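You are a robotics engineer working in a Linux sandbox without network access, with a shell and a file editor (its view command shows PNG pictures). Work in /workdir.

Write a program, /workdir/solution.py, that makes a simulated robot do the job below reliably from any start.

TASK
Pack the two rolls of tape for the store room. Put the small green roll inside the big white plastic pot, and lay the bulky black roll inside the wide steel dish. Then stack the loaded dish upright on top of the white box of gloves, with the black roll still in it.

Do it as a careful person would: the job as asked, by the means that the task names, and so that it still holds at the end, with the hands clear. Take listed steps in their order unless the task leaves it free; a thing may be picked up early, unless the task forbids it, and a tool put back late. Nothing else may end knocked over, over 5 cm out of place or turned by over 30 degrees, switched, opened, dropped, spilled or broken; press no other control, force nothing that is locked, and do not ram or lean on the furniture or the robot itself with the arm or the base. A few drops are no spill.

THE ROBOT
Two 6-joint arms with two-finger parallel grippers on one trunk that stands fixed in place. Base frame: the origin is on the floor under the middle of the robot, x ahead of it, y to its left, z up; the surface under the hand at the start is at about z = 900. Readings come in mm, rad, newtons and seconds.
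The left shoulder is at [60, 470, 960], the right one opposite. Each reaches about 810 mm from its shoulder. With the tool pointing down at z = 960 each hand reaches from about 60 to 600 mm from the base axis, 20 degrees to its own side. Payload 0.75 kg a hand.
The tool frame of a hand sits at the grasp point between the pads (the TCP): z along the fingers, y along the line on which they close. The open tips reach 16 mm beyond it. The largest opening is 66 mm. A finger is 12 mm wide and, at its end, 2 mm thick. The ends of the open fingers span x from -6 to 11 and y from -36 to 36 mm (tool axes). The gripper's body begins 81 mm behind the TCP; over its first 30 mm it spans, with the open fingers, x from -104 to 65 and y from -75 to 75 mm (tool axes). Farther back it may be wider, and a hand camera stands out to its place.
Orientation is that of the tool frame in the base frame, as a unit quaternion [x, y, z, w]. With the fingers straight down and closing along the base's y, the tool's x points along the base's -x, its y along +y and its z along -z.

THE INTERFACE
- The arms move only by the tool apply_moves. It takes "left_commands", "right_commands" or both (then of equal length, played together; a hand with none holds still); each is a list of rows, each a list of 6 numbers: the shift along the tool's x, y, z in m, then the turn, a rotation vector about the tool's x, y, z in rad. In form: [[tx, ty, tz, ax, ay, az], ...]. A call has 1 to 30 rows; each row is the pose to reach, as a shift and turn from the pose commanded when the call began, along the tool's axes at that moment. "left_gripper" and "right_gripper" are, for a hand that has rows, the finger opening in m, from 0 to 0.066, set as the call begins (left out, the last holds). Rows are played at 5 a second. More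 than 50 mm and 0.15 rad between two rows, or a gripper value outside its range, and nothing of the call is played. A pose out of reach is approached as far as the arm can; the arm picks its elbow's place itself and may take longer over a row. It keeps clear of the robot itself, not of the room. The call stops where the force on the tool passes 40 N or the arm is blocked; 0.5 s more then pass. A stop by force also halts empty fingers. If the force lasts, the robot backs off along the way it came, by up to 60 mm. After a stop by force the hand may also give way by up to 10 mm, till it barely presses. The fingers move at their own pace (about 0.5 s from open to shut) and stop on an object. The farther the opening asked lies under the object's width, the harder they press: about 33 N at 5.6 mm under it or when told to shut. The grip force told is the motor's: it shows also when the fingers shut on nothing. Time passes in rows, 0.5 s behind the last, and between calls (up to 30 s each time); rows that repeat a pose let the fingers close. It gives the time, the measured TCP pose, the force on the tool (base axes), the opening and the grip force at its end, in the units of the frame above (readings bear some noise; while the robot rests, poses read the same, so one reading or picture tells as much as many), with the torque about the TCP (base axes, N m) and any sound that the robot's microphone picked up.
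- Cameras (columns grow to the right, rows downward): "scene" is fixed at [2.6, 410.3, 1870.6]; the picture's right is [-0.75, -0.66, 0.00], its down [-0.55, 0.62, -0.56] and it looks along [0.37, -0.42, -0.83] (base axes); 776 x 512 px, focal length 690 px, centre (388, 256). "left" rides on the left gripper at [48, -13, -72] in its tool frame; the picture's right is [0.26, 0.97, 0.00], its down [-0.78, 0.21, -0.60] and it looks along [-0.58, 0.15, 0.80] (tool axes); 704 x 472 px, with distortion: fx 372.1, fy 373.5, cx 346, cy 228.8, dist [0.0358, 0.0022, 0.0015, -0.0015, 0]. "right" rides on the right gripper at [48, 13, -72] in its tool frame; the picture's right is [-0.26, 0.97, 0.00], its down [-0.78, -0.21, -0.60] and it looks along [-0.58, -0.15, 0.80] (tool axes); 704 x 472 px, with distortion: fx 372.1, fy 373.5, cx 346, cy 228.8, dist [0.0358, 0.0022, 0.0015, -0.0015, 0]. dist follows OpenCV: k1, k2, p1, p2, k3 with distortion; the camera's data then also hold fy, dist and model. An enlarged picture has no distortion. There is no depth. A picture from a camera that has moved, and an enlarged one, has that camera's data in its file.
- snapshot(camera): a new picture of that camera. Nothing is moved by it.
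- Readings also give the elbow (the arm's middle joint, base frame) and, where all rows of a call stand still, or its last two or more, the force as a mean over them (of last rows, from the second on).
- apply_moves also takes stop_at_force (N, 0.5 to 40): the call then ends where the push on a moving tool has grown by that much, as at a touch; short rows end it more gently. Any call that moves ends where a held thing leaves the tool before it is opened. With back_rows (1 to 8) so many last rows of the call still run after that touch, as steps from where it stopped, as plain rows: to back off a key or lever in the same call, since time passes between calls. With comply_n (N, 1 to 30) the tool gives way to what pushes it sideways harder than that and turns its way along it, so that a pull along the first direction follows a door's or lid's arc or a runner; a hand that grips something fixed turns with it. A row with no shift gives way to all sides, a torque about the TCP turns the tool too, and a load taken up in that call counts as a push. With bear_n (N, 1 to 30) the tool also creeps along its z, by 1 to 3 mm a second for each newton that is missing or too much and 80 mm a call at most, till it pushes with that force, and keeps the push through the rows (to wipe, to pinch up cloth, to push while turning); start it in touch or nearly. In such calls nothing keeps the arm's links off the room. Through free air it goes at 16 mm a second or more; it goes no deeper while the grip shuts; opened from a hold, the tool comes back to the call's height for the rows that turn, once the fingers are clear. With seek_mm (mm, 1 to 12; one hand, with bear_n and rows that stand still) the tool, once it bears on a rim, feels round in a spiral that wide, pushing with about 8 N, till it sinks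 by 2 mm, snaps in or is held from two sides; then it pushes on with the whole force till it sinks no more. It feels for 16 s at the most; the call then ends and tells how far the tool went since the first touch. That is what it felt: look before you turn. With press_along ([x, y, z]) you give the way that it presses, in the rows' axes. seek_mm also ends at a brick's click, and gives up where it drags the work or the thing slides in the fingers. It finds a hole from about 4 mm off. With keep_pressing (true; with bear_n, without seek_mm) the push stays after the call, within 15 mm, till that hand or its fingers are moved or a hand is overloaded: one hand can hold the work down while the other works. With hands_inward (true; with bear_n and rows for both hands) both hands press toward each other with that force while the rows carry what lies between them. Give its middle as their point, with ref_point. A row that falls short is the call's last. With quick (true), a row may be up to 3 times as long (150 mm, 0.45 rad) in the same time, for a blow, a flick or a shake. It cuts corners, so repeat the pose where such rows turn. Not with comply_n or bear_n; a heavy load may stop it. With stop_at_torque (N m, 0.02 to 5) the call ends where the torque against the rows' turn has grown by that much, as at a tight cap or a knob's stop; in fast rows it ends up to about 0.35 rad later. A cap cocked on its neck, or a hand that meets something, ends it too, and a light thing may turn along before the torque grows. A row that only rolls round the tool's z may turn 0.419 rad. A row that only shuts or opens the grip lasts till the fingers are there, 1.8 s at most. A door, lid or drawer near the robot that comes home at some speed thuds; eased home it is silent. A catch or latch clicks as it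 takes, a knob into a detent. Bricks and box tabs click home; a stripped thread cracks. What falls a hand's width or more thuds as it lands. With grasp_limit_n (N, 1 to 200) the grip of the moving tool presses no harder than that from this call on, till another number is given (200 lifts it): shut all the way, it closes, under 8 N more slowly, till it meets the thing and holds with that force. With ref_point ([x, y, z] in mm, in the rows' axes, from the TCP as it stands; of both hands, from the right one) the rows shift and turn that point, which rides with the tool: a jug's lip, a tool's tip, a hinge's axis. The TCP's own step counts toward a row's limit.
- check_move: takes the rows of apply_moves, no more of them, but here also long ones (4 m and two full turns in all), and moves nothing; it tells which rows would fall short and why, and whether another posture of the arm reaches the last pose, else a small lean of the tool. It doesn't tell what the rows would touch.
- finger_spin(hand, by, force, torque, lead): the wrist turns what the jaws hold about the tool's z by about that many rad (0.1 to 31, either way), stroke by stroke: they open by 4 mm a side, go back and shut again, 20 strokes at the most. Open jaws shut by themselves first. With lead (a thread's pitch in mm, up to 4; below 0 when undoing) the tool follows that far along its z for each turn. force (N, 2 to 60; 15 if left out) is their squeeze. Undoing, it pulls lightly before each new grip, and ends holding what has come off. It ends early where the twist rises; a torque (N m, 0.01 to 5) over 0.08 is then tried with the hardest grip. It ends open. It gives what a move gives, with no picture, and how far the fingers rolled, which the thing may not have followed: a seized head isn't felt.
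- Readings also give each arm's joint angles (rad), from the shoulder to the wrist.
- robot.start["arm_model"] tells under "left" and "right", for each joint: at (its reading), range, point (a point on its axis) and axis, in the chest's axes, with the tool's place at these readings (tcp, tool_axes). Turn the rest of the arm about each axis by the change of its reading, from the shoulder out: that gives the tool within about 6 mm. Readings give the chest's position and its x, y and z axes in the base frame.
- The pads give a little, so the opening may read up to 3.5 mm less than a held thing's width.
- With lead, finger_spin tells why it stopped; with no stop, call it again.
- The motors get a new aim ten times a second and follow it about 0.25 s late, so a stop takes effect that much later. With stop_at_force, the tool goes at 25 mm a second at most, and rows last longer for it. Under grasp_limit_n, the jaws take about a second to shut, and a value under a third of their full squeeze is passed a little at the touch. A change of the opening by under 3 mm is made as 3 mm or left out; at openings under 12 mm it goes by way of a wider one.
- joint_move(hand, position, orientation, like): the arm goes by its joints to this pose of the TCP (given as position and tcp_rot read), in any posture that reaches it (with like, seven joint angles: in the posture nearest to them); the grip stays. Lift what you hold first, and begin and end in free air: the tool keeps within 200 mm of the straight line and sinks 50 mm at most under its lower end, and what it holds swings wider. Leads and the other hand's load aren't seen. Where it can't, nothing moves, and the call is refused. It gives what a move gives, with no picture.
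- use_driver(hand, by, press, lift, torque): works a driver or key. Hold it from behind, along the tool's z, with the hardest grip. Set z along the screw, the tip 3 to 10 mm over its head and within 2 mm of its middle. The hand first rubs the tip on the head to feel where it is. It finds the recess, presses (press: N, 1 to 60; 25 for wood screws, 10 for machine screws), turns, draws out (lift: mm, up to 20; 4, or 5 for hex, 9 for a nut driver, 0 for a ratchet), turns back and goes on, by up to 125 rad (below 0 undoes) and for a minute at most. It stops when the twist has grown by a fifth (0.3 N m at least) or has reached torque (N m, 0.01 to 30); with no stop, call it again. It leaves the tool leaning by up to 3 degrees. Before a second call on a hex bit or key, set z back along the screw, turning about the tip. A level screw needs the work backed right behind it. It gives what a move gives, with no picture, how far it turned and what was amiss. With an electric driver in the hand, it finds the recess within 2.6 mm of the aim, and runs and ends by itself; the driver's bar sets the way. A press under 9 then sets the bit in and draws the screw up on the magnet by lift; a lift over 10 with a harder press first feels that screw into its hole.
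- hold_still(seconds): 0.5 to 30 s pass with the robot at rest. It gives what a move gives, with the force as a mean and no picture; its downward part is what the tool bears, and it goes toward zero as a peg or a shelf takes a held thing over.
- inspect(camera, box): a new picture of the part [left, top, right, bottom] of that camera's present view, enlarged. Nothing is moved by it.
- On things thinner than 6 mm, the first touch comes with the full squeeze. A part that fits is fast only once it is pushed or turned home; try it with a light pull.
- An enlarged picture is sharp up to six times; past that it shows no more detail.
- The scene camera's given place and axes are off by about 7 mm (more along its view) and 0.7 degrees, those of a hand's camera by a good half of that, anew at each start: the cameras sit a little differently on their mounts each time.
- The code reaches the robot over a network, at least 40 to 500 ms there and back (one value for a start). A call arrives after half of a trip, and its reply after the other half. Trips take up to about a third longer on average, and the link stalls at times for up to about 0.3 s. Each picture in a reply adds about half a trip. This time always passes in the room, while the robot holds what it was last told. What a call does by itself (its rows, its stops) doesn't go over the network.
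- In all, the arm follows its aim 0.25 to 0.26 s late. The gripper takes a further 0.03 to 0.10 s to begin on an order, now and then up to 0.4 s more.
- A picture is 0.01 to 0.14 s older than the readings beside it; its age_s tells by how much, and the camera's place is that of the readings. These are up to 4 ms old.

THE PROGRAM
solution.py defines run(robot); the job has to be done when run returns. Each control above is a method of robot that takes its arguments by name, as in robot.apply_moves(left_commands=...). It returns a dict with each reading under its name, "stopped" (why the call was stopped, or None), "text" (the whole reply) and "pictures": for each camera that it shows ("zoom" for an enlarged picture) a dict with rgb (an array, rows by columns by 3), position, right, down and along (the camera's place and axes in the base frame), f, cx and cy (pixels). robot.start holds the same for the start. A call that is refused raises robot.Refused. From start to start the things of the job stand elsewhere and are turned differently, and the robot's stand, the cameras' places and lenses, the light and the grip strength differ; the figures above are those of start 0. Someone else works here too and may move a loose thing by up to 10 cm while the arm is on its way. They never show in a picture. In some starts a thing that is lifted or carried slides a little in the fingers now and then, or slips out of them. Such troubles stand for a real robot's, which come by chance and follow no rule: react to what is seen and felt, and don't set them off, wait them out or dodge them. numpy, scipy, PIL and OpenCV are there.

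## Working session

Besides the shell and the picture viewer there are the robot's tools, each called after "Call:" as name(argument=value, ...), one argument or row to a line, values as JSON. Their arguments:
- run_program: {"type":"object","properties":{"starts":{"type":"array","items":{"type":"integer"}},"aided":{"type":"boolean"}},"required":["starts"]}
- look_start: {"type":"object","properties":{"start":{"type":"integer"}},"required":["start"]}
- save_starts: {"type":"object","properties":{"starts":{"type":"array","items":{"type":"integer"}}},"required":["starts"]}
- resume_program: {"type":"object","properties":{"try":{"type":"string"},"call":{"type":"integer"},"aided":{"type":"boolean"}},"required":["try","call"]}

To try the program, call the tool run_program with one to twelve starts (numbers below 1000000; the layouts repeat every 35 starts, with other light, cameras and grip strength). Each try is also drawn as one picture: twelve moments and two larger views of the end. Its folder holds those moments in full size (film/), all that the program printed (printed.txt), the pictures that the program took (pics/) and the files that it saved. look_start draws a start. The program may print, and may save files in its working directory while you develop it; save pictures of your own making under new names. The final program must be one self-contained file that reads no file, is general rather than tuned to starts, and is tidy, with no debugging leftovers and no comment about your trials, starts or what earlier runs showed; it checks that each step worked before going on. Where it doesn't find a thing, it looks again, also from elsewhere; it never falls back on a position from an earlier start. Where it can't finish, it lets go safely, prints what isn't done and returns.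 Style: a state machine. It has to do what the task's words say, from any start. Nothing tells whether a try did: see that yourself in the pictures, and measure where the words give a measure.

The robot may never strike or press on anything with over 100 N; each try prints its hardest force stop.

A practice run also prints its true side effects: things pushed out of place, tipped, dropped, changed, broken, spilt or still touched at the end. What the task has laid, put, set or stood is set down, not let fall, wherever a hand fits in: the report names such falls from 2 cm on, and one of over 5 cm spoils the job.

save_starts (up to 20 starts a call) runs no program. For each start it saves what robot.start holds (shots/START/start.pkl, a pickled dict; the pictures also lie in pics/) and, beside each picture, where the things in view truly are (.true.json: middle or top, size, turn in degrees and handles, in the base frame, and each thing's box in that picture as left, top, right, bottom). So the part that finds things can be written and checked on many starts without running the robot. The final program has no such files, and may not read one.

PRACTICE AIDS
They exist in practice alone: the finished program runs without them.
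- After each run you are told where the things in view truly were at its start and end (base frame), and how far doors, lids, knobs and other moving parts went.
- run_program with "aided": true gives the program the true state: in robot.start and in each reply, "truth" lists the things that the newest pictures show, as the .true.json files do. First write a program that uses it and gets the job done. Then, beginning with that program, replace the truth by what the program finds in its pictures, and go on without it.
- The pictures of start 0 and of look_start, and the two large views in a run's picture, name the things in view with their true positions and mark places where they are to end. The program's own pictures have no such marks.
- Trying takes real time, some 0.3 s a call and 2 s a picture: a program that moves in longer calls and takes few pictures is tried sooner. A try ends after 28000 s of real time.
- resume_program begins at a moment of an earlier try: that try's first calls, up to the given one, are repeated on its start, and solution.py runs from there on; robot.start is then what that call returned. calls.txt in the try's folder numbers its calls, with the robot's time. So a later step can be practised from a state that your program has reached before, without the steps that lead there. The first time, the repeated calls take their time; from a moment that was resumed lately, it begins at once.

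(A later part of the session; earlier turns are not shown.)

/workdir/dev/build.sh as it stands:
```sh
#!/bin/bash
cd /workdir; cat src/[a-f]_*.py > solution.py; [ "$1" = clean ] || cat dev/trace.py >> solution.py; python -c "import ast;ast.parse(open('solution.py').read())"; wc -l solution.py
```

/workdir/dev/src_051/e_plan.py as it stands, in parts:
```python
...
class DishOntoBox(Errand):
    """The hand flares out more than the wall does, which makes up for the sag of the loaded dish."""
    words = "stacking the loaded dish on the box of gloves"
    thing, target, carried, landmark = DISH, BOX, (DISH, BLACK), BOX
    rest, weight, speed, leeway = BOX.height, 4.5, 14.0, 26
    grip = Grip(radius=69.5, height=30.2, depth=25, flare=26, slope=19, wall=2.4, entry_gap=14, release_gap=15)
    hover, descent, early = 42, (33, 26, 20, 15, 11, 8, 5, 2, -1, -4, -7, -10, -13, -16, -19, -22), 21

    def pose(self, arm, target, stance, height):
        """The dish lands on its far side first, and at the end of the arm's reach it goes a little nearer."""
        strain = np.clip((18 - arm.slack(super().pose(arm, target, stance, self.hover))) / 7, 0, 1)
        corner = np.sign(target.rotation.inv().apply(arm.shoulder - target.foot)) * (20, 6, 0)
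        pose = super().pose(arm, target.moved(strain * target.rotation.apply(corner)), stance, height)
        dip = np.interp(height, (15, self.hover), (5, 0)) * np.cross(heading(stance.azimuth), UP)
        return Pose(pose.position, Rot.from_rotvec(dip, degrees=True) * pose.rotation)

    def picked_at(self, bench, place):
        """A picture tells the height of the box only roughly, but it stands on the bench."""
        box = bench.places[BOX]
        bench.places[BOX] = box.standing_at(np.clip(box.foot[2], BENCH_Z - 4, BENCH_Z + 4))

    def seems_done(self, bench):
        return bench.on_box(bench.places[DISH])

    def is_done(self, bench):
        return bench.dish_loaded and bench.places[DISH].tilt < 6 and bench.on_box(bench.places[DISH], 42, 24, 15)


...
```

Call:
run_program(
  starts=[20006,20010,20019,20023,20026,20029,20042,20048,20060,20069],
)

```text
start 20006: the program ran to its end; ended at 291 s after 177 calls; force stops 0; side effects: none; picture: runs/052_start20006/film.png
truly, at the start (base frame, mm): insulating tape middle [483.0, 333.0, 909.0], turned 10.0 degrees; waste water pot middle [522.0, 218.0, 965.0], turned -175.0 degrees; duct tape middle [320.0, -296.0, 924.0], turned -105.0 degrees; parts dish top [391.0, -94.0, 914.0], turned 167.0 degrees; steel parts dish middle [391.0, -94.0, 921.0], turned 167.0 degrees; box of nitrile gloves middle [590.0, 20.0, 933.0], turned -90.0 degrees; absolute filter middle [595.0, -410.0, 950.0], turned -86.0 degrees; coarse filter middle [615.0, -505.0, 950.0], turned -99.0 degrees; weighing dish middle [580.0, 565.0, 912.0], turned -90.0 degrees; beaker middle [600.0, 350.0, 947.0], turned -90.0 degrees; salt pot middle [620.0, 460.0, 930.0], turned -90.0 degrees; clogged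 filter middle [620.0, -320.0, 950.0], turned -77.0 degrees; spare jar middle [480.0, 800.0, 939.0], turned -90.0 degrees; memory card middle [580.0, -230.0, 902.0], turned -78.0 degrees
truly, at the end (base frame, mm): insulating tape middle [536.0, 222.0, 913.0], turned 13.0 degrees; waste water pot middle [520.0, 218.0, 965.0], turned -175.0 degrees; duct tape middle [582.0, 38.0, 1004.0], turned -62.0 degrees; parts dish top [579.0, 38.0, 980.0], turned -179.0 degrees; steel parts dish middle [579.0, 38.0, 987.0], turned -179.0 degrees; box of nitrile gloves middle [589.0, 20.0, 933.0], turned -90.0 degrees; absolute filter middle [595.0, -410.0, 950.0], turned -86.0 degrees; coarse filter middle [615.0, -505.0, 950.0], turned -99.0 degrees; clogged filter middle [620.0, -320.0, 950.0], turned -77.0 degrees
truly, parts that move: generator switch turns from -12 (shut) to 12 (open) degrees: -12 at the start, -12 to -12 on the way, -12 at the end; generator head turns from 0 (shut) to 100 (open) degrees: -0 at the start, -0 to -0 on the way, -0 at the end; top drawer slides from 0 (shut) to 475 (open) mm: 0 at the start, 0 to 0 on the way, 0 at the end; fan speed dial turns from -120 (shut) to 120 (open) degrees: -120 at the start, -120 to -120 on the way, -120 at the end; fan switch turns from -12 (shut) to 12 (open) degrees: -12 at the start, -12 to -12 on the way, -12 at the end; second drawer slides from 0 (shut) to 475 (open) mm: 0 at the start, 0 to 0 on the way, 0 at the end
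While laying the black roll inside the dish: the black roll is no longer under the hand.
All done.

start 20010: the program ran to its end; ended at 285 s after 166 calls; force stops 0; side effects: none; picture: runs/052_start20010/film.png
truly, at the start (base frame, mm): insulating tape middle [642.0, 291.0, 909.0], turned -143.0 degrees; waste water pot middle [417.0, 314.0, 965.0], turned 105.0 degrees; duct tape middle [418.0, -268.0, 924.0], turned -52.0 degrees; parts dish top [372.0, 46.0, 914.0], turned 105.0 degrees; steel parts dish middle [372.0, 46.0, 921.0], turned 105.0 degrees; box of nitrile gloves middle [581.0, 112.0, 933.0], turned -96.0 degrees; coarse filter middle [615.0, -405.0, 950.0], turned -99.0 degrees; absolute filter middle [595.0, -310.0, 950.0], turned -86.0 degrees
truly, at the end (base frame, mm): insulating tape middle [420.0, 328.0, 913.0], turned -143.0 degrees; waste water pot middle [416.0, 314.0, 965.0], turned 105.0 degrees; duct tape middle [581.0, 115.0, 1004.0], turned -2.0 degrees; parts dish top [576.0, 116.0, 980.0], turned 126.0 degrees; steel parts dish middle [576.0, 116.0, 987.0], turned 126.0 degrees; box of nitrile gloves middle [581.0, 112.0, 933.0], turned -95.0 degrees; coarse filter middle [615.0, -405.0, 950.0], turned -99.0 degrees; absolute filter middle [595.0, -310.0, 950.0], turned -86.0 degrees
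truly, parts that move: generator switch turns from -12 (shut) to 12 (open) degrees: -12 at the start, -12 to -12 on the way, -12 at the end; generator head turns from 0 (shut) to 100 (open) degrees: -0 at the start, -0 to -0 on the way, -0 at the end; cleaner spray trigger turns from 0 (shut) to 20 (open) degrees: -0 at the start, -0 to -0 on the way, -0 at the end; top drawer slides from 0 (shut) to 475 (open) mm: 0 at the start, 0 to 0 on the way, 0 at the end; fan speed dial turns from -120 (shut) to 120 (open) degrees: -120 at the start, -120 to -120 on the way, -120 at the end; fan switch turns from -12 (shut) to 12 (open) degrees: -12 at the start, -12 to -12 on the way, -12 at the end; second drawer slides from 0 (shut) to 475 (open) mm: 0 at the start, 0 to 0 on the way, 0 at the end
All done.

start 20019: the program ran to its end; ended at 261 s after 152 calls; force stops 0; side effects: none; picture: runs/052_start20019/film.png
truly, at the start (base frame, mm): insulating tape middle [439.0, 377.0, 909.0], turned -119.0 degrees; waste water pot middle [390.0, 186.0, 965.0], turned 95.0 degrees; duct tape middle [331.0, -153.0, 924.0], turned 72.0 degrees; parts dish top [390.0, 20.0, 914.0], turned -90.0 degrees; steel parts dish middle [390.0, 20.0, 921.0], turned -90.0 degrees; box of nitrile gloves middle [540.0, 120.0, 933.0], turned -90.0 degrees; coarse filter middle [565.0, -405.0, 950.0], turned -99.0 degrees; absolute filter middle [545.0, -310.0, 950.0], turned -86.0 degrees; clogged filter middle [570.0, -220.0, 950.0], turned -77.0 degrees
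truly, at the end (base frame, mm): insulating tape middle [404.0, 192.0, 913.0], turned -153.0 degrees; waste water pot middle [390.0, 186.0, 965.0], turned 95.0 degrees; duct tape middle [534.0, 121.0, 1004.0], turned 44.0 degrees; parts dish top [533.0, 124.0, 980.0], turned -129.0 degrees; steel parts dish middle [533.0, 124.0, 987.0], turned -129.0 degrees; box of nitrile gloves middle [541.0, 120.0, 933.0], turned -90.0 degrees; beaker middle [550.0, 450.0, 947.0], turned -90.0 degrees; coarse filter middle [565.0, -405.0, 950.0], turned -99.0 degrees; absolute filter middle [545.0, -310.0, 950.0], turned -86.0 degrees; salt pot middle [570.0, 560.0, 930.0], turned -90.0 degrees; weighing dish middle [530.0, 665.0, 912.0], turned -90.0 degrees; clogged filter middle [570.0, -220.0, 950.0], turned -77.0 degrees; flask of salt water middle [690.0, 440.0, 972.0], turned -90.0 degrees
truly, parts that move: cleaner spray trigger turns from 0 (shut) to 20 (open) degrees: -0 at the start, -0 to -0 on the way, -0 at the end; generator switch turns from -12 (shut) to 12 (open) degrees: -12 at the start, -12 to -12 on the way, -12 at the end; lab balance tare button slides from 0 (shut) to 2 (open) mm: -0 at the start, -0 to -0 on the way, -0 at the end; generator head turns from 0 (shut) to 100 (open) degrees: -0 at the start, -0 to -0 on the way, -0 at the end; top drawer slides from 0 (shut) to 475 (open) mm: 0 at the start, 0 to 0 on the way, 0 at the end; fan switch turns from -12 (shut) to 12 (open) degrees: -12 at the start, -12 to -12 on the way, -12 at the end; fan speed dial turns from -120 (shut) to 120 (open) degrees: -120 at the start, -120 to -120 on the way, -120 at the end; second drawer slides from 0 (shut) to 475 (open) mm: 0 at the start, 0 to 0 on the way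, 0 at the end
All done.

start 20023: the program ran to its end; ended at 441 s after 278 calls; force stops 0; side effects: none; picture: runs/052_start20023/film.png
truly, at the start (base frame, mm): insulating tape middle [457.0, 373.0, 909.0], turned -62.0 degrees; waste water pot middle [303.0, 209.0, 965.0], turned -26.0 degrees; duct tape middle [304.0, -313.0, 924.0], turned -96.0 degrees; parts dish top [355.0, -65.0, 914.0], turned 42.0 degrees; steel parts dish middle [355.0, -65.0, 921.0], turned 42.0 degrees; box of nitrile gloves middle [540.0, 70.0, 933.0], turned -90.0 degrees; coarse filter middle [565.0, -455.0, 950.0], turned -99.0 degrees; beaker middle [550.0, 400.0, 947.0], turned -90.0 degrees; absolute filter middle [545.0, -360.0, 950.0], turned -86.0 degrees; salt pot middle [570.0, 510.0, 930.0], turned -90.0 degrees; weighing dish middle [530.0, 615.0, 912.0], turned -90.0 degrees; clogged filter middle [570.0, -270.0, 950.0], turned -77.0 degrees; memory card middle [530.0, -180.0, 902.0], turned -78.0 degrees
truly, at the end (base frame, mm): waste water pot middle [303.0, 209.0, 965.0], turned -26.0 degrees; duct tape middle [530.0, 68.0, 1004.0], turned -84.0 degrees; steel parts dish middle [530.0, 72.0, 987.0], turned 47.0 degrees; box of nitrile gloves middle [540.0, 70.0, 933.0], turned -90.0 degrees; coarse filter middle [565.0, -455.0, 950.0], turned -99.0 degrees; absolute filter middle [545.0, -360.0, 950.0], turned -86.0 degrees; weighing dish middle [530.0, 615.0, 912.0], turned -90.0 degrees; clogged filter middle [570.0, -270.0, 950.0], turned -77.0 degrees; beaker middle [550.0, 400.0, 947.0], turned -90.0 degrees
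truly, parts that move: lab balance tare button slides from 0 (shut) to 2 (open) mm: -0 at the start, -0 to -0 on the way, -0 at the end; generator switch turns from -12 (shut) to 12 (open) degrees: -12 at the start, -12 to -12 on the way, -12 at the end; lab balance side door slides from 0 (shut) to 108 (open) mm: 0 at the start, 0 to 0 on the way, 0 at the end; generator head turns from 0 (shut) to 100 (open) degrees: -0 at the start, -0 to -0 on the way, -0 at the end; top drawer slides from 0 (shut) to 475 (open) mm: 0 at the start, 0 to 0 on the way, 0 at the end; fan switch turns from -12 (shut) to 12 (open) degrees: -12 at the start, -12 to -12 on the way, -12 at the end; fan speed dial turns from -120 (shut) to 120 (open) degrees: -120 at the start, -120 to -120 on the way, -120 at the end; second drawer slides from 0 (shut) to 475 (open) mm: 0 at the start, 0 to 0 on the way, 0 at the end
While putting the green roll inside the pot: the green roll has moved under the hand.
While stacking the loaded dish on the box of gloves: a finger has met the top of the dish.
While stacking the loaded dish on the box of gloves: a finger has met the top of the dish.
While stacking the loaded dish on the box of gloves: the left arm was stopped: stopped in row 5 (left hand): the held thing left the tool; the commanded pose is now the measured one.
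All done.

start 20026: the program ran to its end; ended at 307 s after 181 calls; force stops 0; side effects: none; picture: runs/052_start20026/film.png
truly, at the start (base frame, mm): insulating tape middle [453.0, 320.0, 909.0], turned -52.0 degrees; waste water pot middle [347.0, 104.0, 965.0], turned 5.0 degrees; duct tape middle [362.0, -282.0, 924.0], turned -35.0 degrees; parts dish top [305.0, -68.0, 914.0], turned -8.0 degrees; steel parts dish middle [305.0, -68.0, 921.0], turned -8.0 degrees; box of nitrile gloves middle [568.0, 85.0, 933.0], turned -83.0 degrees; absolute filter middle [545.0, -410.0, 950.0], turned -86.0 degrees; coarse filter middle [565.0, -505.0, 950.0], turned -99.0 degrees; weighing dish middle [530.0, 565.0, 912.0], turned -90.0 degrees; beaker middle [550.0, 350.0, 947.0], turned -90.0 degrees; salt pot middle [570.0, 460.0, 930.0], turned -90.0 degrees; clogged filter middle [570.0, -320.0, 950.0], turned -77.0 degrees; spare jar middle [430.0, 800.0, 939.0], turned -90.0 degrees; memory card middle [530.0, -230.0, 902.0], turned -78.0 degrees; stirring spoon middle [590.0, 710.0, 907.0], turned -83.0 degrees
truly, at the end (base frame, mm): insulating tape middle [361.0, 106.0, 913.0], turned -53.0 degrees; waste water pot middle [347.0, 105.0, 965.0], turned 6.0 degrees; duct tape middle [555.0, 79.0, 1004.0], turned -13.0 degrees; steel parts dish middle [553.0, 83.0, 987.0], turned -15.0 degrees; box of nitrile gloves middle [566.0, 86.0, 933.0], turned -83.0 degrees; absolute filter middle [545.0, -410.0, 950.0], turned -86.0 degrees; coarse filter middle [565.0, -505.0, 950.0], turned -99.0 degrees; clogged filter middle [570.0, -320.0, 950.0], turned -77.0 degrees; weighing dish middle [530.0, 565.0, 912.0], turned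 -90.0 degrees; memory card middle [530.0, -230.0, 902.0], turned -78.0 degrees
truly, parts that move: lab oven heat dial turns from 0 (shut) to 270 (open) degrees: 0 at the start, 0 to 0 on the way, 0 at the end; lab balance tare button slides from 0 (shut) to 2 (open) mm: -0 at the start, -0 to -0 on the way, -0 at the end; generator switch turns from -12 (shut) to 12 (open) degrees: -12 at the start, -12 to -12 on the way, -12 at the end; generator head turns from 0 (shut) to 100 (open) degrees: -0 at the start, -0 to -0 on the way, -0 at the end; top drawer slides from 0 (shut) to 475 (open) mm: 0 at the start, 0 to 0 on the way, 0 at the end; fan switch turns from -12 (shut) to 12 (open) degrees: -12 at the start, -12 to -12 on the way, -12 at the end; fan speed dial turns from -120 (shut) to 120 (open) degrees: -120 at the start, -120 to -120 on the way, -120 at the end; second drawer slides from 0 (shut) to 475 (open) mm: 0 at the start, 0 to 0 on the way, 0 at the end
While putting the green roll inside the pot: the green roll is no longer under the hand.
All done.

start 20029: the program ran to its end; ended at 316 s after 191 calls; force stops 0; side effects: none; picture: runs/052_start20029/film.png
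truly, at the start (base frame, mm): insulating tape middle [655.0, 202.0, 909.0], turned 105.0 degrees; waste water pot middle [363.0, 143.0, 965.0], turned 74.0 degrees; duct tape middle [359.0, -338.0, 924.0], turned 92.0 degrees; parts dish top [336.0, -70.0, 914.0], turned 11.0 degrees; steel parts dish middle [336.0, -70.0, 921.0], turned 11.0 degrees; box of nitrile gloves middle [590.0, 20.0, 933.0], turned -90.0 degrees; absolute filter middle [595.0, -410.0, 950.0], turned -86.0 degrees; coarse filter middle [615.0, -505.0, 950.0], turned -99.0 degrees; weighing dish middle [580.0, 565.0, 912.0], turned -90.0 degrees; beaker middle [600.0, 350.0, 947.0], turned -90.0 degrees; salt pot middle [620.0, 460.0, 930.0], turned -90.0 degrees; clogged filter middle [620.0, -320.0, 950.0], turned -77.0 degrees; spare jar middle [480.0, 800.0, 939.0], turned -90.0 degrees; memory card middle [580.0, -230.0, 902.0], turned -78.0 degrees
truly, at the end (base frame, mm): waste water pot middle [362.0, 143.0, 965.0], turned 74.0 degrees; duct tape middle [580.0, 39.0, 1004.0], turned 148.0 degrees; steel parts dish middle [576.0, 38.0, 987.0], turned 20.0 degrees; box of nitrile gloves middle [588.0, 21.0, 933.0], turned -90.0 degrees; absolute filter middle [595.0, -410.0, 950.0], turned -86.0 degrees; coarse filter middle [615.0, -505.0, 950.0], turned -99.0 degrees; clogged filter middle [620.0, -320.0, 950.0], turned -77.0 degrees
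truly, parts that move: lab balance tare button slides from 0 (shut) to 2 (open) mm: -0 at the start, -0 to -0 on the way, -0 at the end; lab balance side door slides from 0 (shut) to 108 (open) mm: 0 at the start, 0 to 0 on the way, 0 at the end; generator head turns from 0 (shut) to 100 (open) degrees: -0 at the start, -0 to -0 on the way, -0 at the end; generator switch turns from -12 (shut) to 12 (open) degrees: -12 at the start, -12 to -12 on the way, -12 at the end; top drawer slides from 0 (shut) to 475 (open) mm: 0 at the start, 0 to 0 on the way, 0 at the end; fan speed dial turns from -120 (shut) to 120 (open) degrees: -120 at the start, -120 to -120 on the way, -120 at the end; fan switch turns from -12 (shut) to 12 (open) degrees: -12 at the start, -12 to -12 on the way, -12 at the end; second drawer slides from 0 (shut) to 475 (open) mm: 0 at the start, 0 to 0 on the way, 0 at the end
While laying the black roll inside the dish: the black roll is no longer under the hand.
All done.

start 20042: the program ran to its end; ended at 289 s after 154 calls; force stops 0; side effects: none; picture: runs/052_start20042/film.png
truly, at the start (base frame, mm): insulating tape middle [549.0, 310.0, 909.0], turned -9.0 degrees; waste water pot middle [417.0, 169.0, 965.0], turned 167.0 degrees; duct tape middle [438.0, -355.0, 924.0], turned 17.0 degrees; parts dish top [406.0, -19.0, 914.0], turned 111.0 degrees; steel parts dish middle [406.0, -19.0, 921.0], turned 111.0 degrees; box of nitrile gloves middle [590.0, 70.0, 933.0], turned -90.0 degrees; beaker middle [600.0, 400.0, 947.0], turned -90.0 degrees; absolute filter middle [595.0, -360.0, 950.0], turned -86.0 degrees; coarse filter middle [615.0, -455.0, 950.0], turned -99.0 degrees; salt pot middle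 [620.0, 510.0, 930.0], turned -90.0 degrees; weighing dish middle [580.0, 615.0, 912.0], turned -90.0 degrees; clogged filter middle [620.0, -270.0, 950.0], turned -77.0 degrees
truly, at the end (base frame, mm): insulating tape middle [430.0, 163.0, 913.0], turned -23.0 degrees; waste water pot middle [417.0, 169.0, 965.0], turned 167.0 degrees; duct tape middle [594.0, 84.0, 1004.0], turned 62.0 degrees; steel parts dish middle [592.0, 81.0, 987.0], turned 126.0 degrees; box of nitrile gloves middle [590.0, 71.0, 933.0], turned -90.0 degrees; coarse filter middle [615.0, -455.0, 950.0], turned -99.0 degrees; absolute filter middle [595.0, -360.0, 950.0], turned -86.0 degrees; weighing dish middle [580.0, 615.0, 912.0], turned -90.0 degrees; clogged filter middle [620.0, -270.0, 950.0], turned -77.0 degrees
truly, parts that move: generator switch turns from -12 (shut) to 12 (open) degrees: -12 at the start, -12 to -12 on the way, -12 at the end; cleaner spray trigger turns from 0 (shut) to 20 (open) degrees: -0 at the start, -0 to -0 on the way, -0 at the end; generator head turns from 0 (shut) to 100 (open) degrees: -0 at the start, -0 to -0 on the way, -0 at the end; top drawer slides from 0 (shut) to 475 (open) mm: 0 at the start, 0 to 0 on the way, 0 at the end; fan switch turns from -12 (shut) to 12 (open) degrees: -12 at the start, -12 to -12 on the way, -12 at the end; fan speed dial turns from -120 (shut) to 120 (open) degrees: -120 at the start, -120 to -120 on the way, -120 at the end; second drawer slides from 0 (shut) to 475 (open) mm: 0 at the start, 0 to 0 on the way, 0 at the end
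All done.

start 20048: the program ran to its end; ended at 271 s after 158 calls; force stops 0; side effects: none; picture: runs/052_start20048/film.png
truly, at the start (base frame, mm): insulating tape middle [597.0, 234.0, 909.0], turned 52.0 degrees; waste water pot middle [345.0, 147.0, 965.0], turned 38.0 degrees; duct tape middle [426.0, -303.0, 924.0], turned 52.0 degrees; parts dish top [399.0, -70.0, 914.0], turned 59.0 degrees; steel parts dish middle [399.0, -70.0, 921.0], turned 59.0 degrees; box of nitrile gloves middle [590.0, 20.0, 933.0], turned -90.0 degrees; absolute filter middle [595.0, -410.0, 950.0], turned -86.0 degrees; coarse filter middle [615.0, -505.0, 950.0], turned -99.0 degrees; weighing dish middle [580.0, 565.0, 912.0], turned -90.0 degrees; beaker middle [600.0, 350.0, 947.0], turned -90.0 degrees; salt pot middle [620.0, 460.0, 930.0], turned -90.0 degrees; clogged filter middle [620.0, -320.0, 950.0], turned -77.0 degrees; spare jar middle [480.0, 800.0, 939.0], turned -90.0 degrees; memory card middle [580.0, -230.0, 902.0], turned -78.0 degrees
truly, at the end (base frame, mm): insulating tape middle [346.0, 164.0, 913.0], turned 35.0 degrees; waste water pot middle [344.0, 147.0, 965.0], turned 39.0 degrees; duct tape middle [582.0, 34.0, 1004.0], turned 84.0 degrees; steel parts dish middle [579.0, 33.0, 987.0], turned 60.0 degrees; box of nitrile gloves middle [590.0, 20.0, 933.0], turned -90.0 degrees; absolute filter middle [595.0, -410.0, 950.0], turned -86.0 degrees; coarse filter middle [615.0, -505.0, 950.0], turned -99.0 degrees; clogged filter middle [620.0, -320.0, 950.0], turned -77.0 degrees
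truly, parts that move: cleaner spray trigger turns from 0 (shut) to 20 (open) degrees: -0 at the start, -0 to -0 on the way, -0 at the end; generator switch turns from -12 (shut) to 12 (open) degrees: -12 at the start, -12 to -12 on the way, -12 at the end; generator head turns from 0 (shut) to 100 (open) degrees: -0 at the start, -0 to -0 on the way, -0 at the end; top drawer slides from 0 (shut) to 475 (open) mm: 0 at the start, 0 to 0 on the way, 0 at the end; fan speed dial turns from -120 (shut) to 120 (open) degrees: -120 at the start, -120 to -120 on the way, -120 at the end; fan switch turns from -12 (shut) to 12 (open) degrees: -12 at the start, -12 to -12 on the way, -12 at the end; second drawer slides from 0 (shut) to 475 (open) mm: 0 at the start, 0 to 0 on the way, 0 at the end
All done.

start 20060: the program ran to its end; ended at 266 s after 161 calls; force stops 0; side effects: none; picture: runs/052_start20060/film.png
truly, at the start (base frame, mm): insulating tape middle [639.0, 170.0, 909.0], turned 48.0 degrees; waste water pot middle [306.0, 145.0, 965.0], turned -136.0 degrees; duct tape middle [349.0, -350.0, 924.0], turned -171.0 degrees; parts dish top [308.0, -55.0, 914.0], turned -13.0 degrees; steel parts dish middle [308.0, -55.0, 921.0], turned -13.0 degrees; box of nitrile gloves middle [540.0, -30.0, 933.0], turned -90.0 degrees; absolute filter middle [545.0, -460.0, 950.0], turned -86.0 degrees; weighing dish middle [530.0, 515.0, 912.0], turned -90.0 degrees; coarse filter middle [565.0, -555.0, 950.0], turned -99.0 degrees; clogged filter middle [570.0, -370.0, 950.0], turned -77.0 degrees; salt pot middle [570.0, 410.0, 930.0], turned -90.0 degrees; beaker middle [550.0, 300.0, 947.0], turned -90.0 degrees; spare jar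 middle [430.0, 750.0, 939.0], turned -90.0 degrees; memory card middle [530.0, -280.0, 902.0], turned -78.0 degrees; stirring spoon middle [590.0, 660.0, 907.0], turned -83.0 degrees
truly, at the end (base frame, mm): insulating tape middle [306.0, 162.0, 913.0], turned 47.0 degrees; waste water pot middle [306.0, 145.0, 965.0], turned -136.0 degrees; duct tape middle [534.0, -26.0, 1004.0], turned -148.0 degrees; parts dish top [533.0, -29.0, 980.0], turned -25.0 degrees; steel parts dish middle [533.0, -29.0, 987.0], turned -25.0 degrees; box of nitrile gloves middle [539.0, -30.0, 933.0], turned -90.0 degrees; weighing dish middle [530.0, 515.0, 912.0], turned -90.0 degrees; salt pot middle [570.0, 410.0, 930.0], turned -90.0 degrees; beaker middle [550.0, 300.0, 947.0], turned -90.0 degrees; spare jar middle [430.0, 750.0, 939.0], turned -90.0 degrees; coarse filter middle [565.0, -555.0, 950.0], turned -99.0 degrees; absolute filter middle [545.0, -460.0, 950.0], turned -86.0 degrees; stirring spoon middle [590.0, 660.0, 907.0], turned -83.0 degrees
truly, parts that move: cleaner spray trigger turns from 0 (shut) to 20 (open) degrees: -0 at the start, -0 to -0 on the way, -0 at the end; generator switch turns from -12 (shut) to 12 (open) degrees: -12 at the start, -12 to -12 on the way, -12 at the end; generator head turns from 0 (shut) to 100 (open) degrees: -0 at the start, -0 to -0 on the way, -0 at the end; top drawer slides from 0 (shut) to 475 (open) mm: 0 at the start, 0 to 0 on the way, 0 at the end; second drawer slides from 0 (shut) to 475 (open) mm: 0 at the start, 0 to 0 on the way, 0 at the end; fan switch turns from -12 (shut) to 12 (open) degrees: -12 at the start, -12 to -12 on the way, -12 at the end
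All done.

start 20069: the program ran to its end; ended at 272 s after 173 calls; force stops 0; side effects: none; picture: runs/052_start20069/film.png
truly, at the start (base frame, mm): insulating tape middle [470.0, 308.0, 909.0], turned 153.0 degrees; waste water pot middle [284.0, 230.0, 965.0], turned -157.0 degrees; duct tape middle [337.0, -267.0, 924.0], turned 110.0 degrees; parts dish top [326.0, -19.0, 914.0], turned 155.0 degrees; steel parts dish middle [326.0, -19.0, 921.0], turned 155.0 degrees; box of nitrile gloves middle [540.0, 70.0, 933.0], turned -90.0 degrees; coarse filter middle [565.0, -455.0, 950.0], turned -99.0 degrees; absolute filter middle [545.0, -360.0, 950.0], turned -86.0 degrees; clogged filter middle [570.0, -270.0, 950.0], turned -77.0 degrees; beaker middle [550.0, 400.0, 947.0], turned -90.0 degrees
truly, at the end (base frame, mm): waste water pot middle [284.0, 230.0, 965.0], turned -157.0 degrees; duct tape middle [530.0, 63.0, 1004.0], turned 144.0 degrees; parts dish top [529.0, 68.0, 980.0], turned 163.0 degrees; steel parts dish middle [529.0, 68.0, 987.0], turned 163.0 degrees; box of nitrile gloves middle [539.0, 70.0, 933.0], turned -90.0 degrees; coarse filter middle [565.0, -455.0, 950.0], turned -99.0 degrees; beaker middle [550.0, 400.0, 947.0], turned -90.0 degrees; absolute filter middle [545.0, -360.0, 950.0], turned -86.0 degrees; salt pot middle [570.0, 510.0, 930.0], turned -90.0 degrees; weighing dish middle [530.0, 615.0, 912.0], turned -90.0 degrees; clogged filter middle [570.0, -270.0, 950.0], turned -77.0 degrees
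truly, parts that move: cleaner spray trigger turns from 0 (shut) to 20 (open) degrees: -0 at the start, -0 to -0 on the way, -0 at the end; generator switch turns from -12 (shut) to 12 (open) degrees: -12 at the start, -12 to -12 on the way, -12 at the end; generator head turns from 0 (shut) to 100 (open) degrees: -0 at the start, -0 to -0 on the way, -0 at the end; top drawer slides from 0 (shut) to 475 (open) mm: 0 at the start, 0 to 0 on the way, 0 at the end; fan switch turns from -12 (shut) to 12 (open) degrees: -12 at the start, -12 to -12 on the way, -12 at the end; fan speed dial turns from -120 (shut) to 120 (open) degrees: -120 at the start, -120 to -120 on the way, -120 at the end; second drawer slides from 0 (shut) to 475 (open) mm: 0 at the start, 0 to 0 on the way, 0 at the end
All done.
```

```bash
cd /workdir && grep -n "finger has met" -B12 -A3 runs/052_start20023/trace.txt | cut -c1-220; grep -c "finger has met" runs/0{28,35,36,46,47,48,49,50,51,52}_*/trace.txt | grep -v ":0"
```

```text
90-   shift [-10.5 -16.    0. ]
91-[139] t232 PICK dish left 
92-   plan 1 Stance(azimuth=120, side=-1, pitch=0)
93-   [141] hand black roll [354.9 -57.8 911.3] tilt1.3 q1.00 o1.00 s1.00 near [356.7 -65.8 914.5] 
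94-   [141] confirm dish [350.6 -60.2 897.8] tilt1.3 q1.00 o1.00 s0.36 aim [354.6 -57.8 897.3] 8 
95-   [143] zoom pot [725.5 107.7 900. ] tilt0.0 q0.20 o0.24 s1.00
96-   [143] search pot none
97-   plan 2 Stance(azimuth=120, side=-1, pitch=0)
98-   [146] hand black roll [361.  -58.3 912. ] tilt0.2 q0.99 o0.99 s0.81 near [358.9 -57.5 911. ] 
99-   [146] confirm dish [356.8 -61.2 898. ] tilt0.2 q0.80 o0.80 s0.23 aim [356.9 -60.7 898. ] 4 
100-   [152] last black roll [360.9 -58.8 912. ] tilt0.1 q1.00 o1.00 s0.73 d [ 0.  -0.3 -0.1]
101-   feel True 958:7.2/5 949:7.3/13 949:7.1/17 xy [ 2.2 -0.6]
102:While stacking the loaded dish on the box of gloves: a finger has met the top of the dish.
103-[155] t251 RECOVER dish left 
104-   gap 20.1 grip 0 [316.3   2.5 945. ]
105-[158] t257 SURVEY dish left 
--
109-   [166] zoom box of gloves [ 614.  -107.1  900. ] tilt0.0 q0.13 o0.24 s0.23
110-   [166] search box of gloves none
111-   shift [ -5.6 -14.2   0. ]
112-[166] t273 PICK dish left 
113-   plan 2 Stance(azimuth=135, side=1, pitch=12)
114-   [168] hand black roll [360.7 -60.7 910.2] tilt0.5 q0.99 o0.99 s1.00 near [361.6 -64.  914.5] 
115-   [168] confirm dish [357.5 -62.3 896.8] tilt0.6 q0.89 o0.89 s0.54 aim [360.7 -60.8 896.2] 8 
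116-   plan 2 Stance(azimuth=120, side=1, pitch=0)
117-   [173] hand black roll [359.4 -58.8 911.7] tilt0.3 q0.98 o0.98 s0.41 near [361.9 -59.7 910.6] 
118-   [173] confirm dish [356.5 -60.5 897.7] tilt0.3 q0.90 o0.90 s0.21 aim [356.1 -60.3 897.7] 4 
119-   [179] last black roll [360.2 -58.9 911.9] tilt0.0 q0.98 o0.98 s0.35 d [ 0.4 -0.  -0.1]
120-   feel True 958:6.7/4 949:7.3/12 949:7.0/18 xy [-0.1 -2.2]
121:While stacking the loaded dish on the box of gloves: a finger has met the top of the dish.
122-[182] t295 RECOVER dish left 
123-   gap 19.8 grip 0 [321.6   6.6 942.4]
124-[185] t301 SURVEY dish left 
runs/051_start20027/trace.txt:1
runs/052_start20023/trace.txt:2
```

```bash
cd /workdir && sed -n 122,170p runs/052_start20023/trace.txt | cut -c1-220; ls runs/052_start20023/pics | grep png | sed -n 45,80p | tr '\n' ' '; sed -n 140,185p runs/052_start20023/calls.txt | cut -c1-160
```

```text
[182] t295 RECOVER dish left 
   gap 19.8 grip 0 [321.6   6.6 942.4]
[185] t301 SURVEY dish left 
   glass [[553.5 397.2  37.  995. ]] None
[188] t308 PREVIEW dish left 
   [191] hand box of gloves [540.8  72.2 893.5] tilt2.0 q0.95 o0.95 s0.77 near [540.1  72.2 892.1] 
   shift [-12.3 -11.9   0. ]
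[192] t319 PICK dish left 
   plan 2 Stance(azimuth=150, side=-1, pitch=-12)
   [194] hand black roll [349.3 -55.9 910.4] tilt2.6 q1.00 o1.00 s1.00 near [355.  -61.7 914.5] 
   [194] confirm dish [344.9 -57.4 896.8] tilt2.6 q0.90 o0.90 s0.32 aim [348.6 -55.8 896.4] 8 
   [196] zoom pot [724.  111.5 900. ] tilt0.0 q0.21 o0.25 s1.00
   [197] zoom pot [ 680.6 -550.4  900. ] tilt0.0 q0.19 o0.19 s1.00
   [197] search pot none
   plan 3 Stance(azimuth=150, side=-1, pitch=-12)
   [200] hand black roll [363.1 -58.5 912.1] tilt0.7 q0.98 o0.98 s0.76 near [357.1 -57.6 911.4] 
   [200] confirm dish [359.5 -60.7 898.3] tilt0.7 q0.69 o0.69 s0.22 aim [359.5 -60.1 898.1] 4 
   [206] last black roll [361.5 -58.2 912. ] tilt0.3 q0.89 o0.89 s0.74 d [-0.7  0.7  0.6]
   feel False 958:5.5/1 950:9.5/5 939:-0.7/4 932:0.6/5 xy [-0.2  0.5]
   gap 2.3 grip 32 [296.  -25.4 930.1]
   hold gap 2.7 [295.2 -28.5 956.9]  
[213] t346 CARRY dish left Stance(azimuth=150, side=-1, pitch=-12)
   glance [25.  43.3 30. ]
   STOP stopped in row 5 (left hand): the held thing left the tool; the commanded pose is now the measured one
While stacking the loaded dish on the box of gloves: the left arm was stopped: stopped in row 5 (left hand): the held thing left the tool; the commanded pose is now the measured one.
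[216] t349 RECOVER dish left 
   gap 14.8 grip 0 [ 297.4  -34.6 1038.2]
[219] t356 SURVEY dish left 
   scene black roll [334.3 -53.1 914. ] tilt0.0 q0.76 o0.76 s1.00 
   glass [[546.1 399.3  37.  995. ]] None
[222] t362 PREVIEW dish left 
   [225] hand box of gloves [538.8  70.3 894.5] tilt1.2 q0.91 o0.91 s0.81 near [533.5  74.6 896. ] 
   shift [-10.4 -12.9   0. ]
[226] t373 PICK dish left 
   plan 0 Stance(azimuth=120, side=-1, pitch=0)
   [228] hand black roll [334.9 -49.2 910.8] tilt1.2 q1.00 o1.00 s1.00 near [336.2 -54.1 914. ] 
   [228] confirm dish [335.8 -52.9 897.1] tilt1.2 q0.93 o0.93 s0.34 aim [334.6 -49.1 896.8] 8 
   [230] zoom pot [ 687.2 -559.8  900. ] tilt0.0 q0.21 o0.21 s1.00
   [231] zoom pot [726.  111.1 900. ] tilt0.0 q0.17 o0.22 s1.00
   [231] search pot none
   plan 1 Stance(azimuth=120, side=-1, pitch=0)
   [234] hand black roll [340.5 -52.  911.4] tilt0.2 q0.99 o0.99 s0.83 near [338.6 -50.9 911. ] 
   [234] confirm dish [342.3 -50.3 897.4] tilt0.3 q0.34 o0.34 s0.20 aim [341.7 -55.7 897.4] 4 
   [240] last black roll [340.4 -52.2 912.2] tilt0.1 q1.00 o1.00 s0.67 d [0.  0.1 0.5]
   feel False 958:7.6/0 950:10.4/5 938:-3.9/4 932:0.7/5 xy [-0.3  1.9]
   gap 2.3 grip 34 [303.    4.1 929.5]
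   hold gap 2.7 [304.8   3.6 964.8]  
[251] t404 CARRY dish left Stance(azimuth=120, side=-1, pitch=0)
   [253] zoom pot [300.  205.6 900. ] tilt0.0 q0.65 o0.65 s0.21
131_right.png 133_right.png 134_right.png 156_right.png 159_scene.png 162_left.png 163_scene.png 165_left.png 166_scene.png 167_zoom.png 170_left.png 176_left.png 188_scene.png 190_left.png 191_scene.png 192_zoom.png 194_left.png 195_scene.png 196_zoom.png 199_left.png 205_left.png 215_scene.png 218_left.png 219_scene.png 221_left.png 222_scene.png 223_zoom.png 224_zoom.png 227_left.png 233_left.png 242_scene.png 243_left.png 250_scene.png 253_left.png 254_scene.png 256_left.png 140 235.1 s apply_moves
141 235.2 s snapshot
142 235.5 s snapshot
143 236.4 s inspect
144 238.1 s apply_moves
145 240.5 s apply_moves
146 240.6 s snapshot
147 242.4 s apply_moves
148 243.4 s apply_moves
149 244.4 s apply_moves
150 245.4 s apply_moves
151 246.4 s apply_moves
152 246.5 s snapshot
153 247.8 s apply_moves
154 249.4 s apply_moves
155 250.6 s apply_moves
156 252.7 s hold_still
157 254.7 s apply_moves
158 256.7 s apply_moves
159 259.1 s apply_moves
160 264.6 s apply_moves
161 266.2 s apply_moves
162 266.3 s snapshot
163 272.9 s apply_moves
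164 273.0 s snapshot
165 273.3 s snapshot
166 276.5 s inspect
167 279.3 s apply_moves
168 279.4 s snapshot
169 279.7 s snapshot
170 280.5 s inspect
171 282.2 s apply_moves
172 284.6 s apply_moves
173 284.7 s snapshot
174 286.5 s apply_moves
175 287.5 s apply_moves
176 288.5 s apply_moves
177 289.5 s apply_moves
178 290.5 s apply_moves
179 290.6 s snapshot
180 292.1 s apply_moves
181 293.7 s apply_moves
182 294.9 s apply_moves
183 297.0 s hold_still
184 299.0 s apply_moves
185 301.0 s apply_moves
```

```bash
cd /workdir && cat > dev/greens.py <<'EOF'
"""Montage of the last hand picture that shows a green ring, for each run folder given."""
import sys,glob,cv2,numpy as np
tiles=[]
for d in sys.argv[1:]:
    best=None
    for f in sorted(glob.glob(d+'/pics/*_left.png')+glob.glob(d+'/pics/*_right.png')):
        im=cv2.imread(f).astype(np.float32); b,g,r=cv2.split(cv2.GaussianBlur(im,(0,0),1))
        m=((g>1.25*r)&(g>1.35*b)&(g>25)).astype(np.uint8)
        n,lab,st,_=cv2.connectedComponentsWithStats(m)
        ok=[s for s in st[1:] if s[4]>900 and 0.6<s[2]/s[3]<1.7 and s[4]<0.75*s[2]*s[3] and s[0]>5 and s[1]>5]
        if ok: best=f
    t=cv2.resize(cv2.imread(best),(400,268),interpolation=cv2.INTER_AREA) if best else np.zeros((268,400,3),np.uint8)
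    cv2.putText(t,(best or d).replace('runs/','').replace('/pics',''),(4,16),0,0.45,(0,0,255),1); tiles.append(t)
while len(tiles)%3: tiles.append(np.zeros_like(tiles[0]))
cv2.imwrite('view/greens.png',np.vstack([np.hstack(tiles[i:i+3]) for i in range(0,len(tiles),3)]))
EOF
python dev/greens.py runs/052_start20023 runs/052_start20029 runs/052_start20069
sed -i 's/flare=26, slope=19,/flare=26, slope=23,/' src/e_plan.py && grep -n "slope=23" src/e_plan.py
grep -h "plan .* Stance" -A8 runs/052_*/trace.txt runs/047_*/trace.txt | grep "feel" | awk '{print $3,$4}' | grep "^95[5-9]:\|^96[0-2]:" | tr '\n' ';'
```

```text
192:    grip = Grip(radius=69.5, height=30.2, depth=25, flare=26, slope=23, wall=2.4, entry_gap=14, release_gap=15)
959:9.1/5 950:0.7/4;958:7.2/5 949:7.3/13;958:6.7/4 949:7.3/12;958:5.5/1 950:9.5/5;958:7.6/0 950:10.4/5;960:6.6/5 952:2.1/5;958:7.6/4 950:3.7/5;960:10.2/0 952:8.0/3;957:0.4/5 949:0.4/7;958:4.9/6 950:0.2/7;958:-0.9/5 949:-0.1/5;955:0.0/7 947:0.7/7;958:-0.9/6 950:1.2/6;959:8.8/7 950:1.8/6;958:0.9/6 949:-0.2/5;958:3.5/6 950:1.1/6;962:1.7/6 954:-0.4/5;957:7.7/6 949:-0.7/5;
```

View /workdir/view/greens.png

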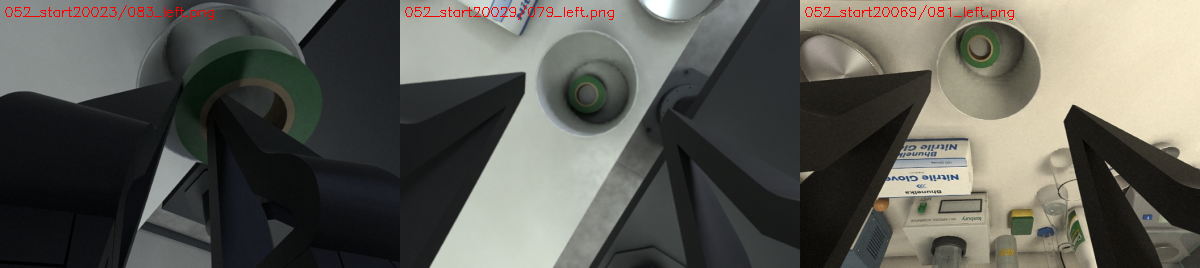

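```bash
cd /workdir && ls runs/052_start20023/pics | grep left.png | tr '\n' ' '; sed -i 's/(g>1.25\*r)&(g>1.35\*b)&(g>25)/(g>1.2*r)\&(g>1.25*b)\&(g>12)/; s/s\[4\]>900/s[4]>600/' dev/greens.py; python dev/greens.py runs/052_start20023
```

```text
000_left.png 011_left.png 013_left.png 016_left.png 018_left.png 021_left.png 026_left.png 030_left.png 035_left.png 037_left.png 049_left.png 055_left.png 062_left.png 065_left.png 079_left.png 083_left.png 104_left.png 162_left.png 165_left.png 170_left.png 176_left.png 190_left.png 194_left.png 199_left.png 205_left.png 218_left.png 221_left.png 227_left.png 233_left.png 243_left.png 253_left.png 256_left.png 262_left.png 268_left.png 285_left.png 288_left.png 306_left.png 
```

View /workdir/view/greens.png

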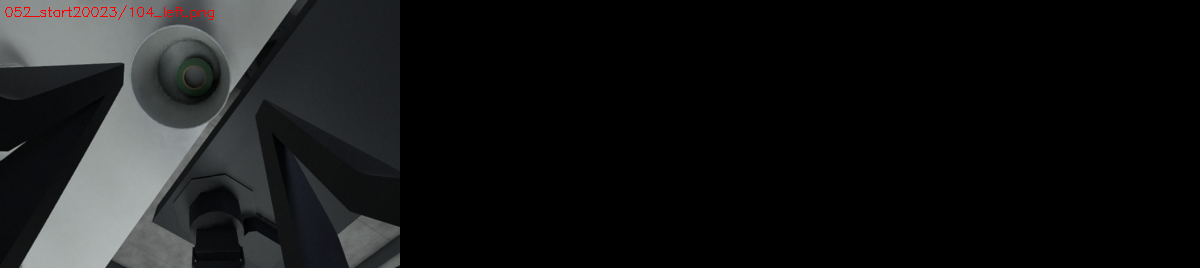

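```bash
cd /workdir && dev/build.sh
```

```text
2120 solution.py
```

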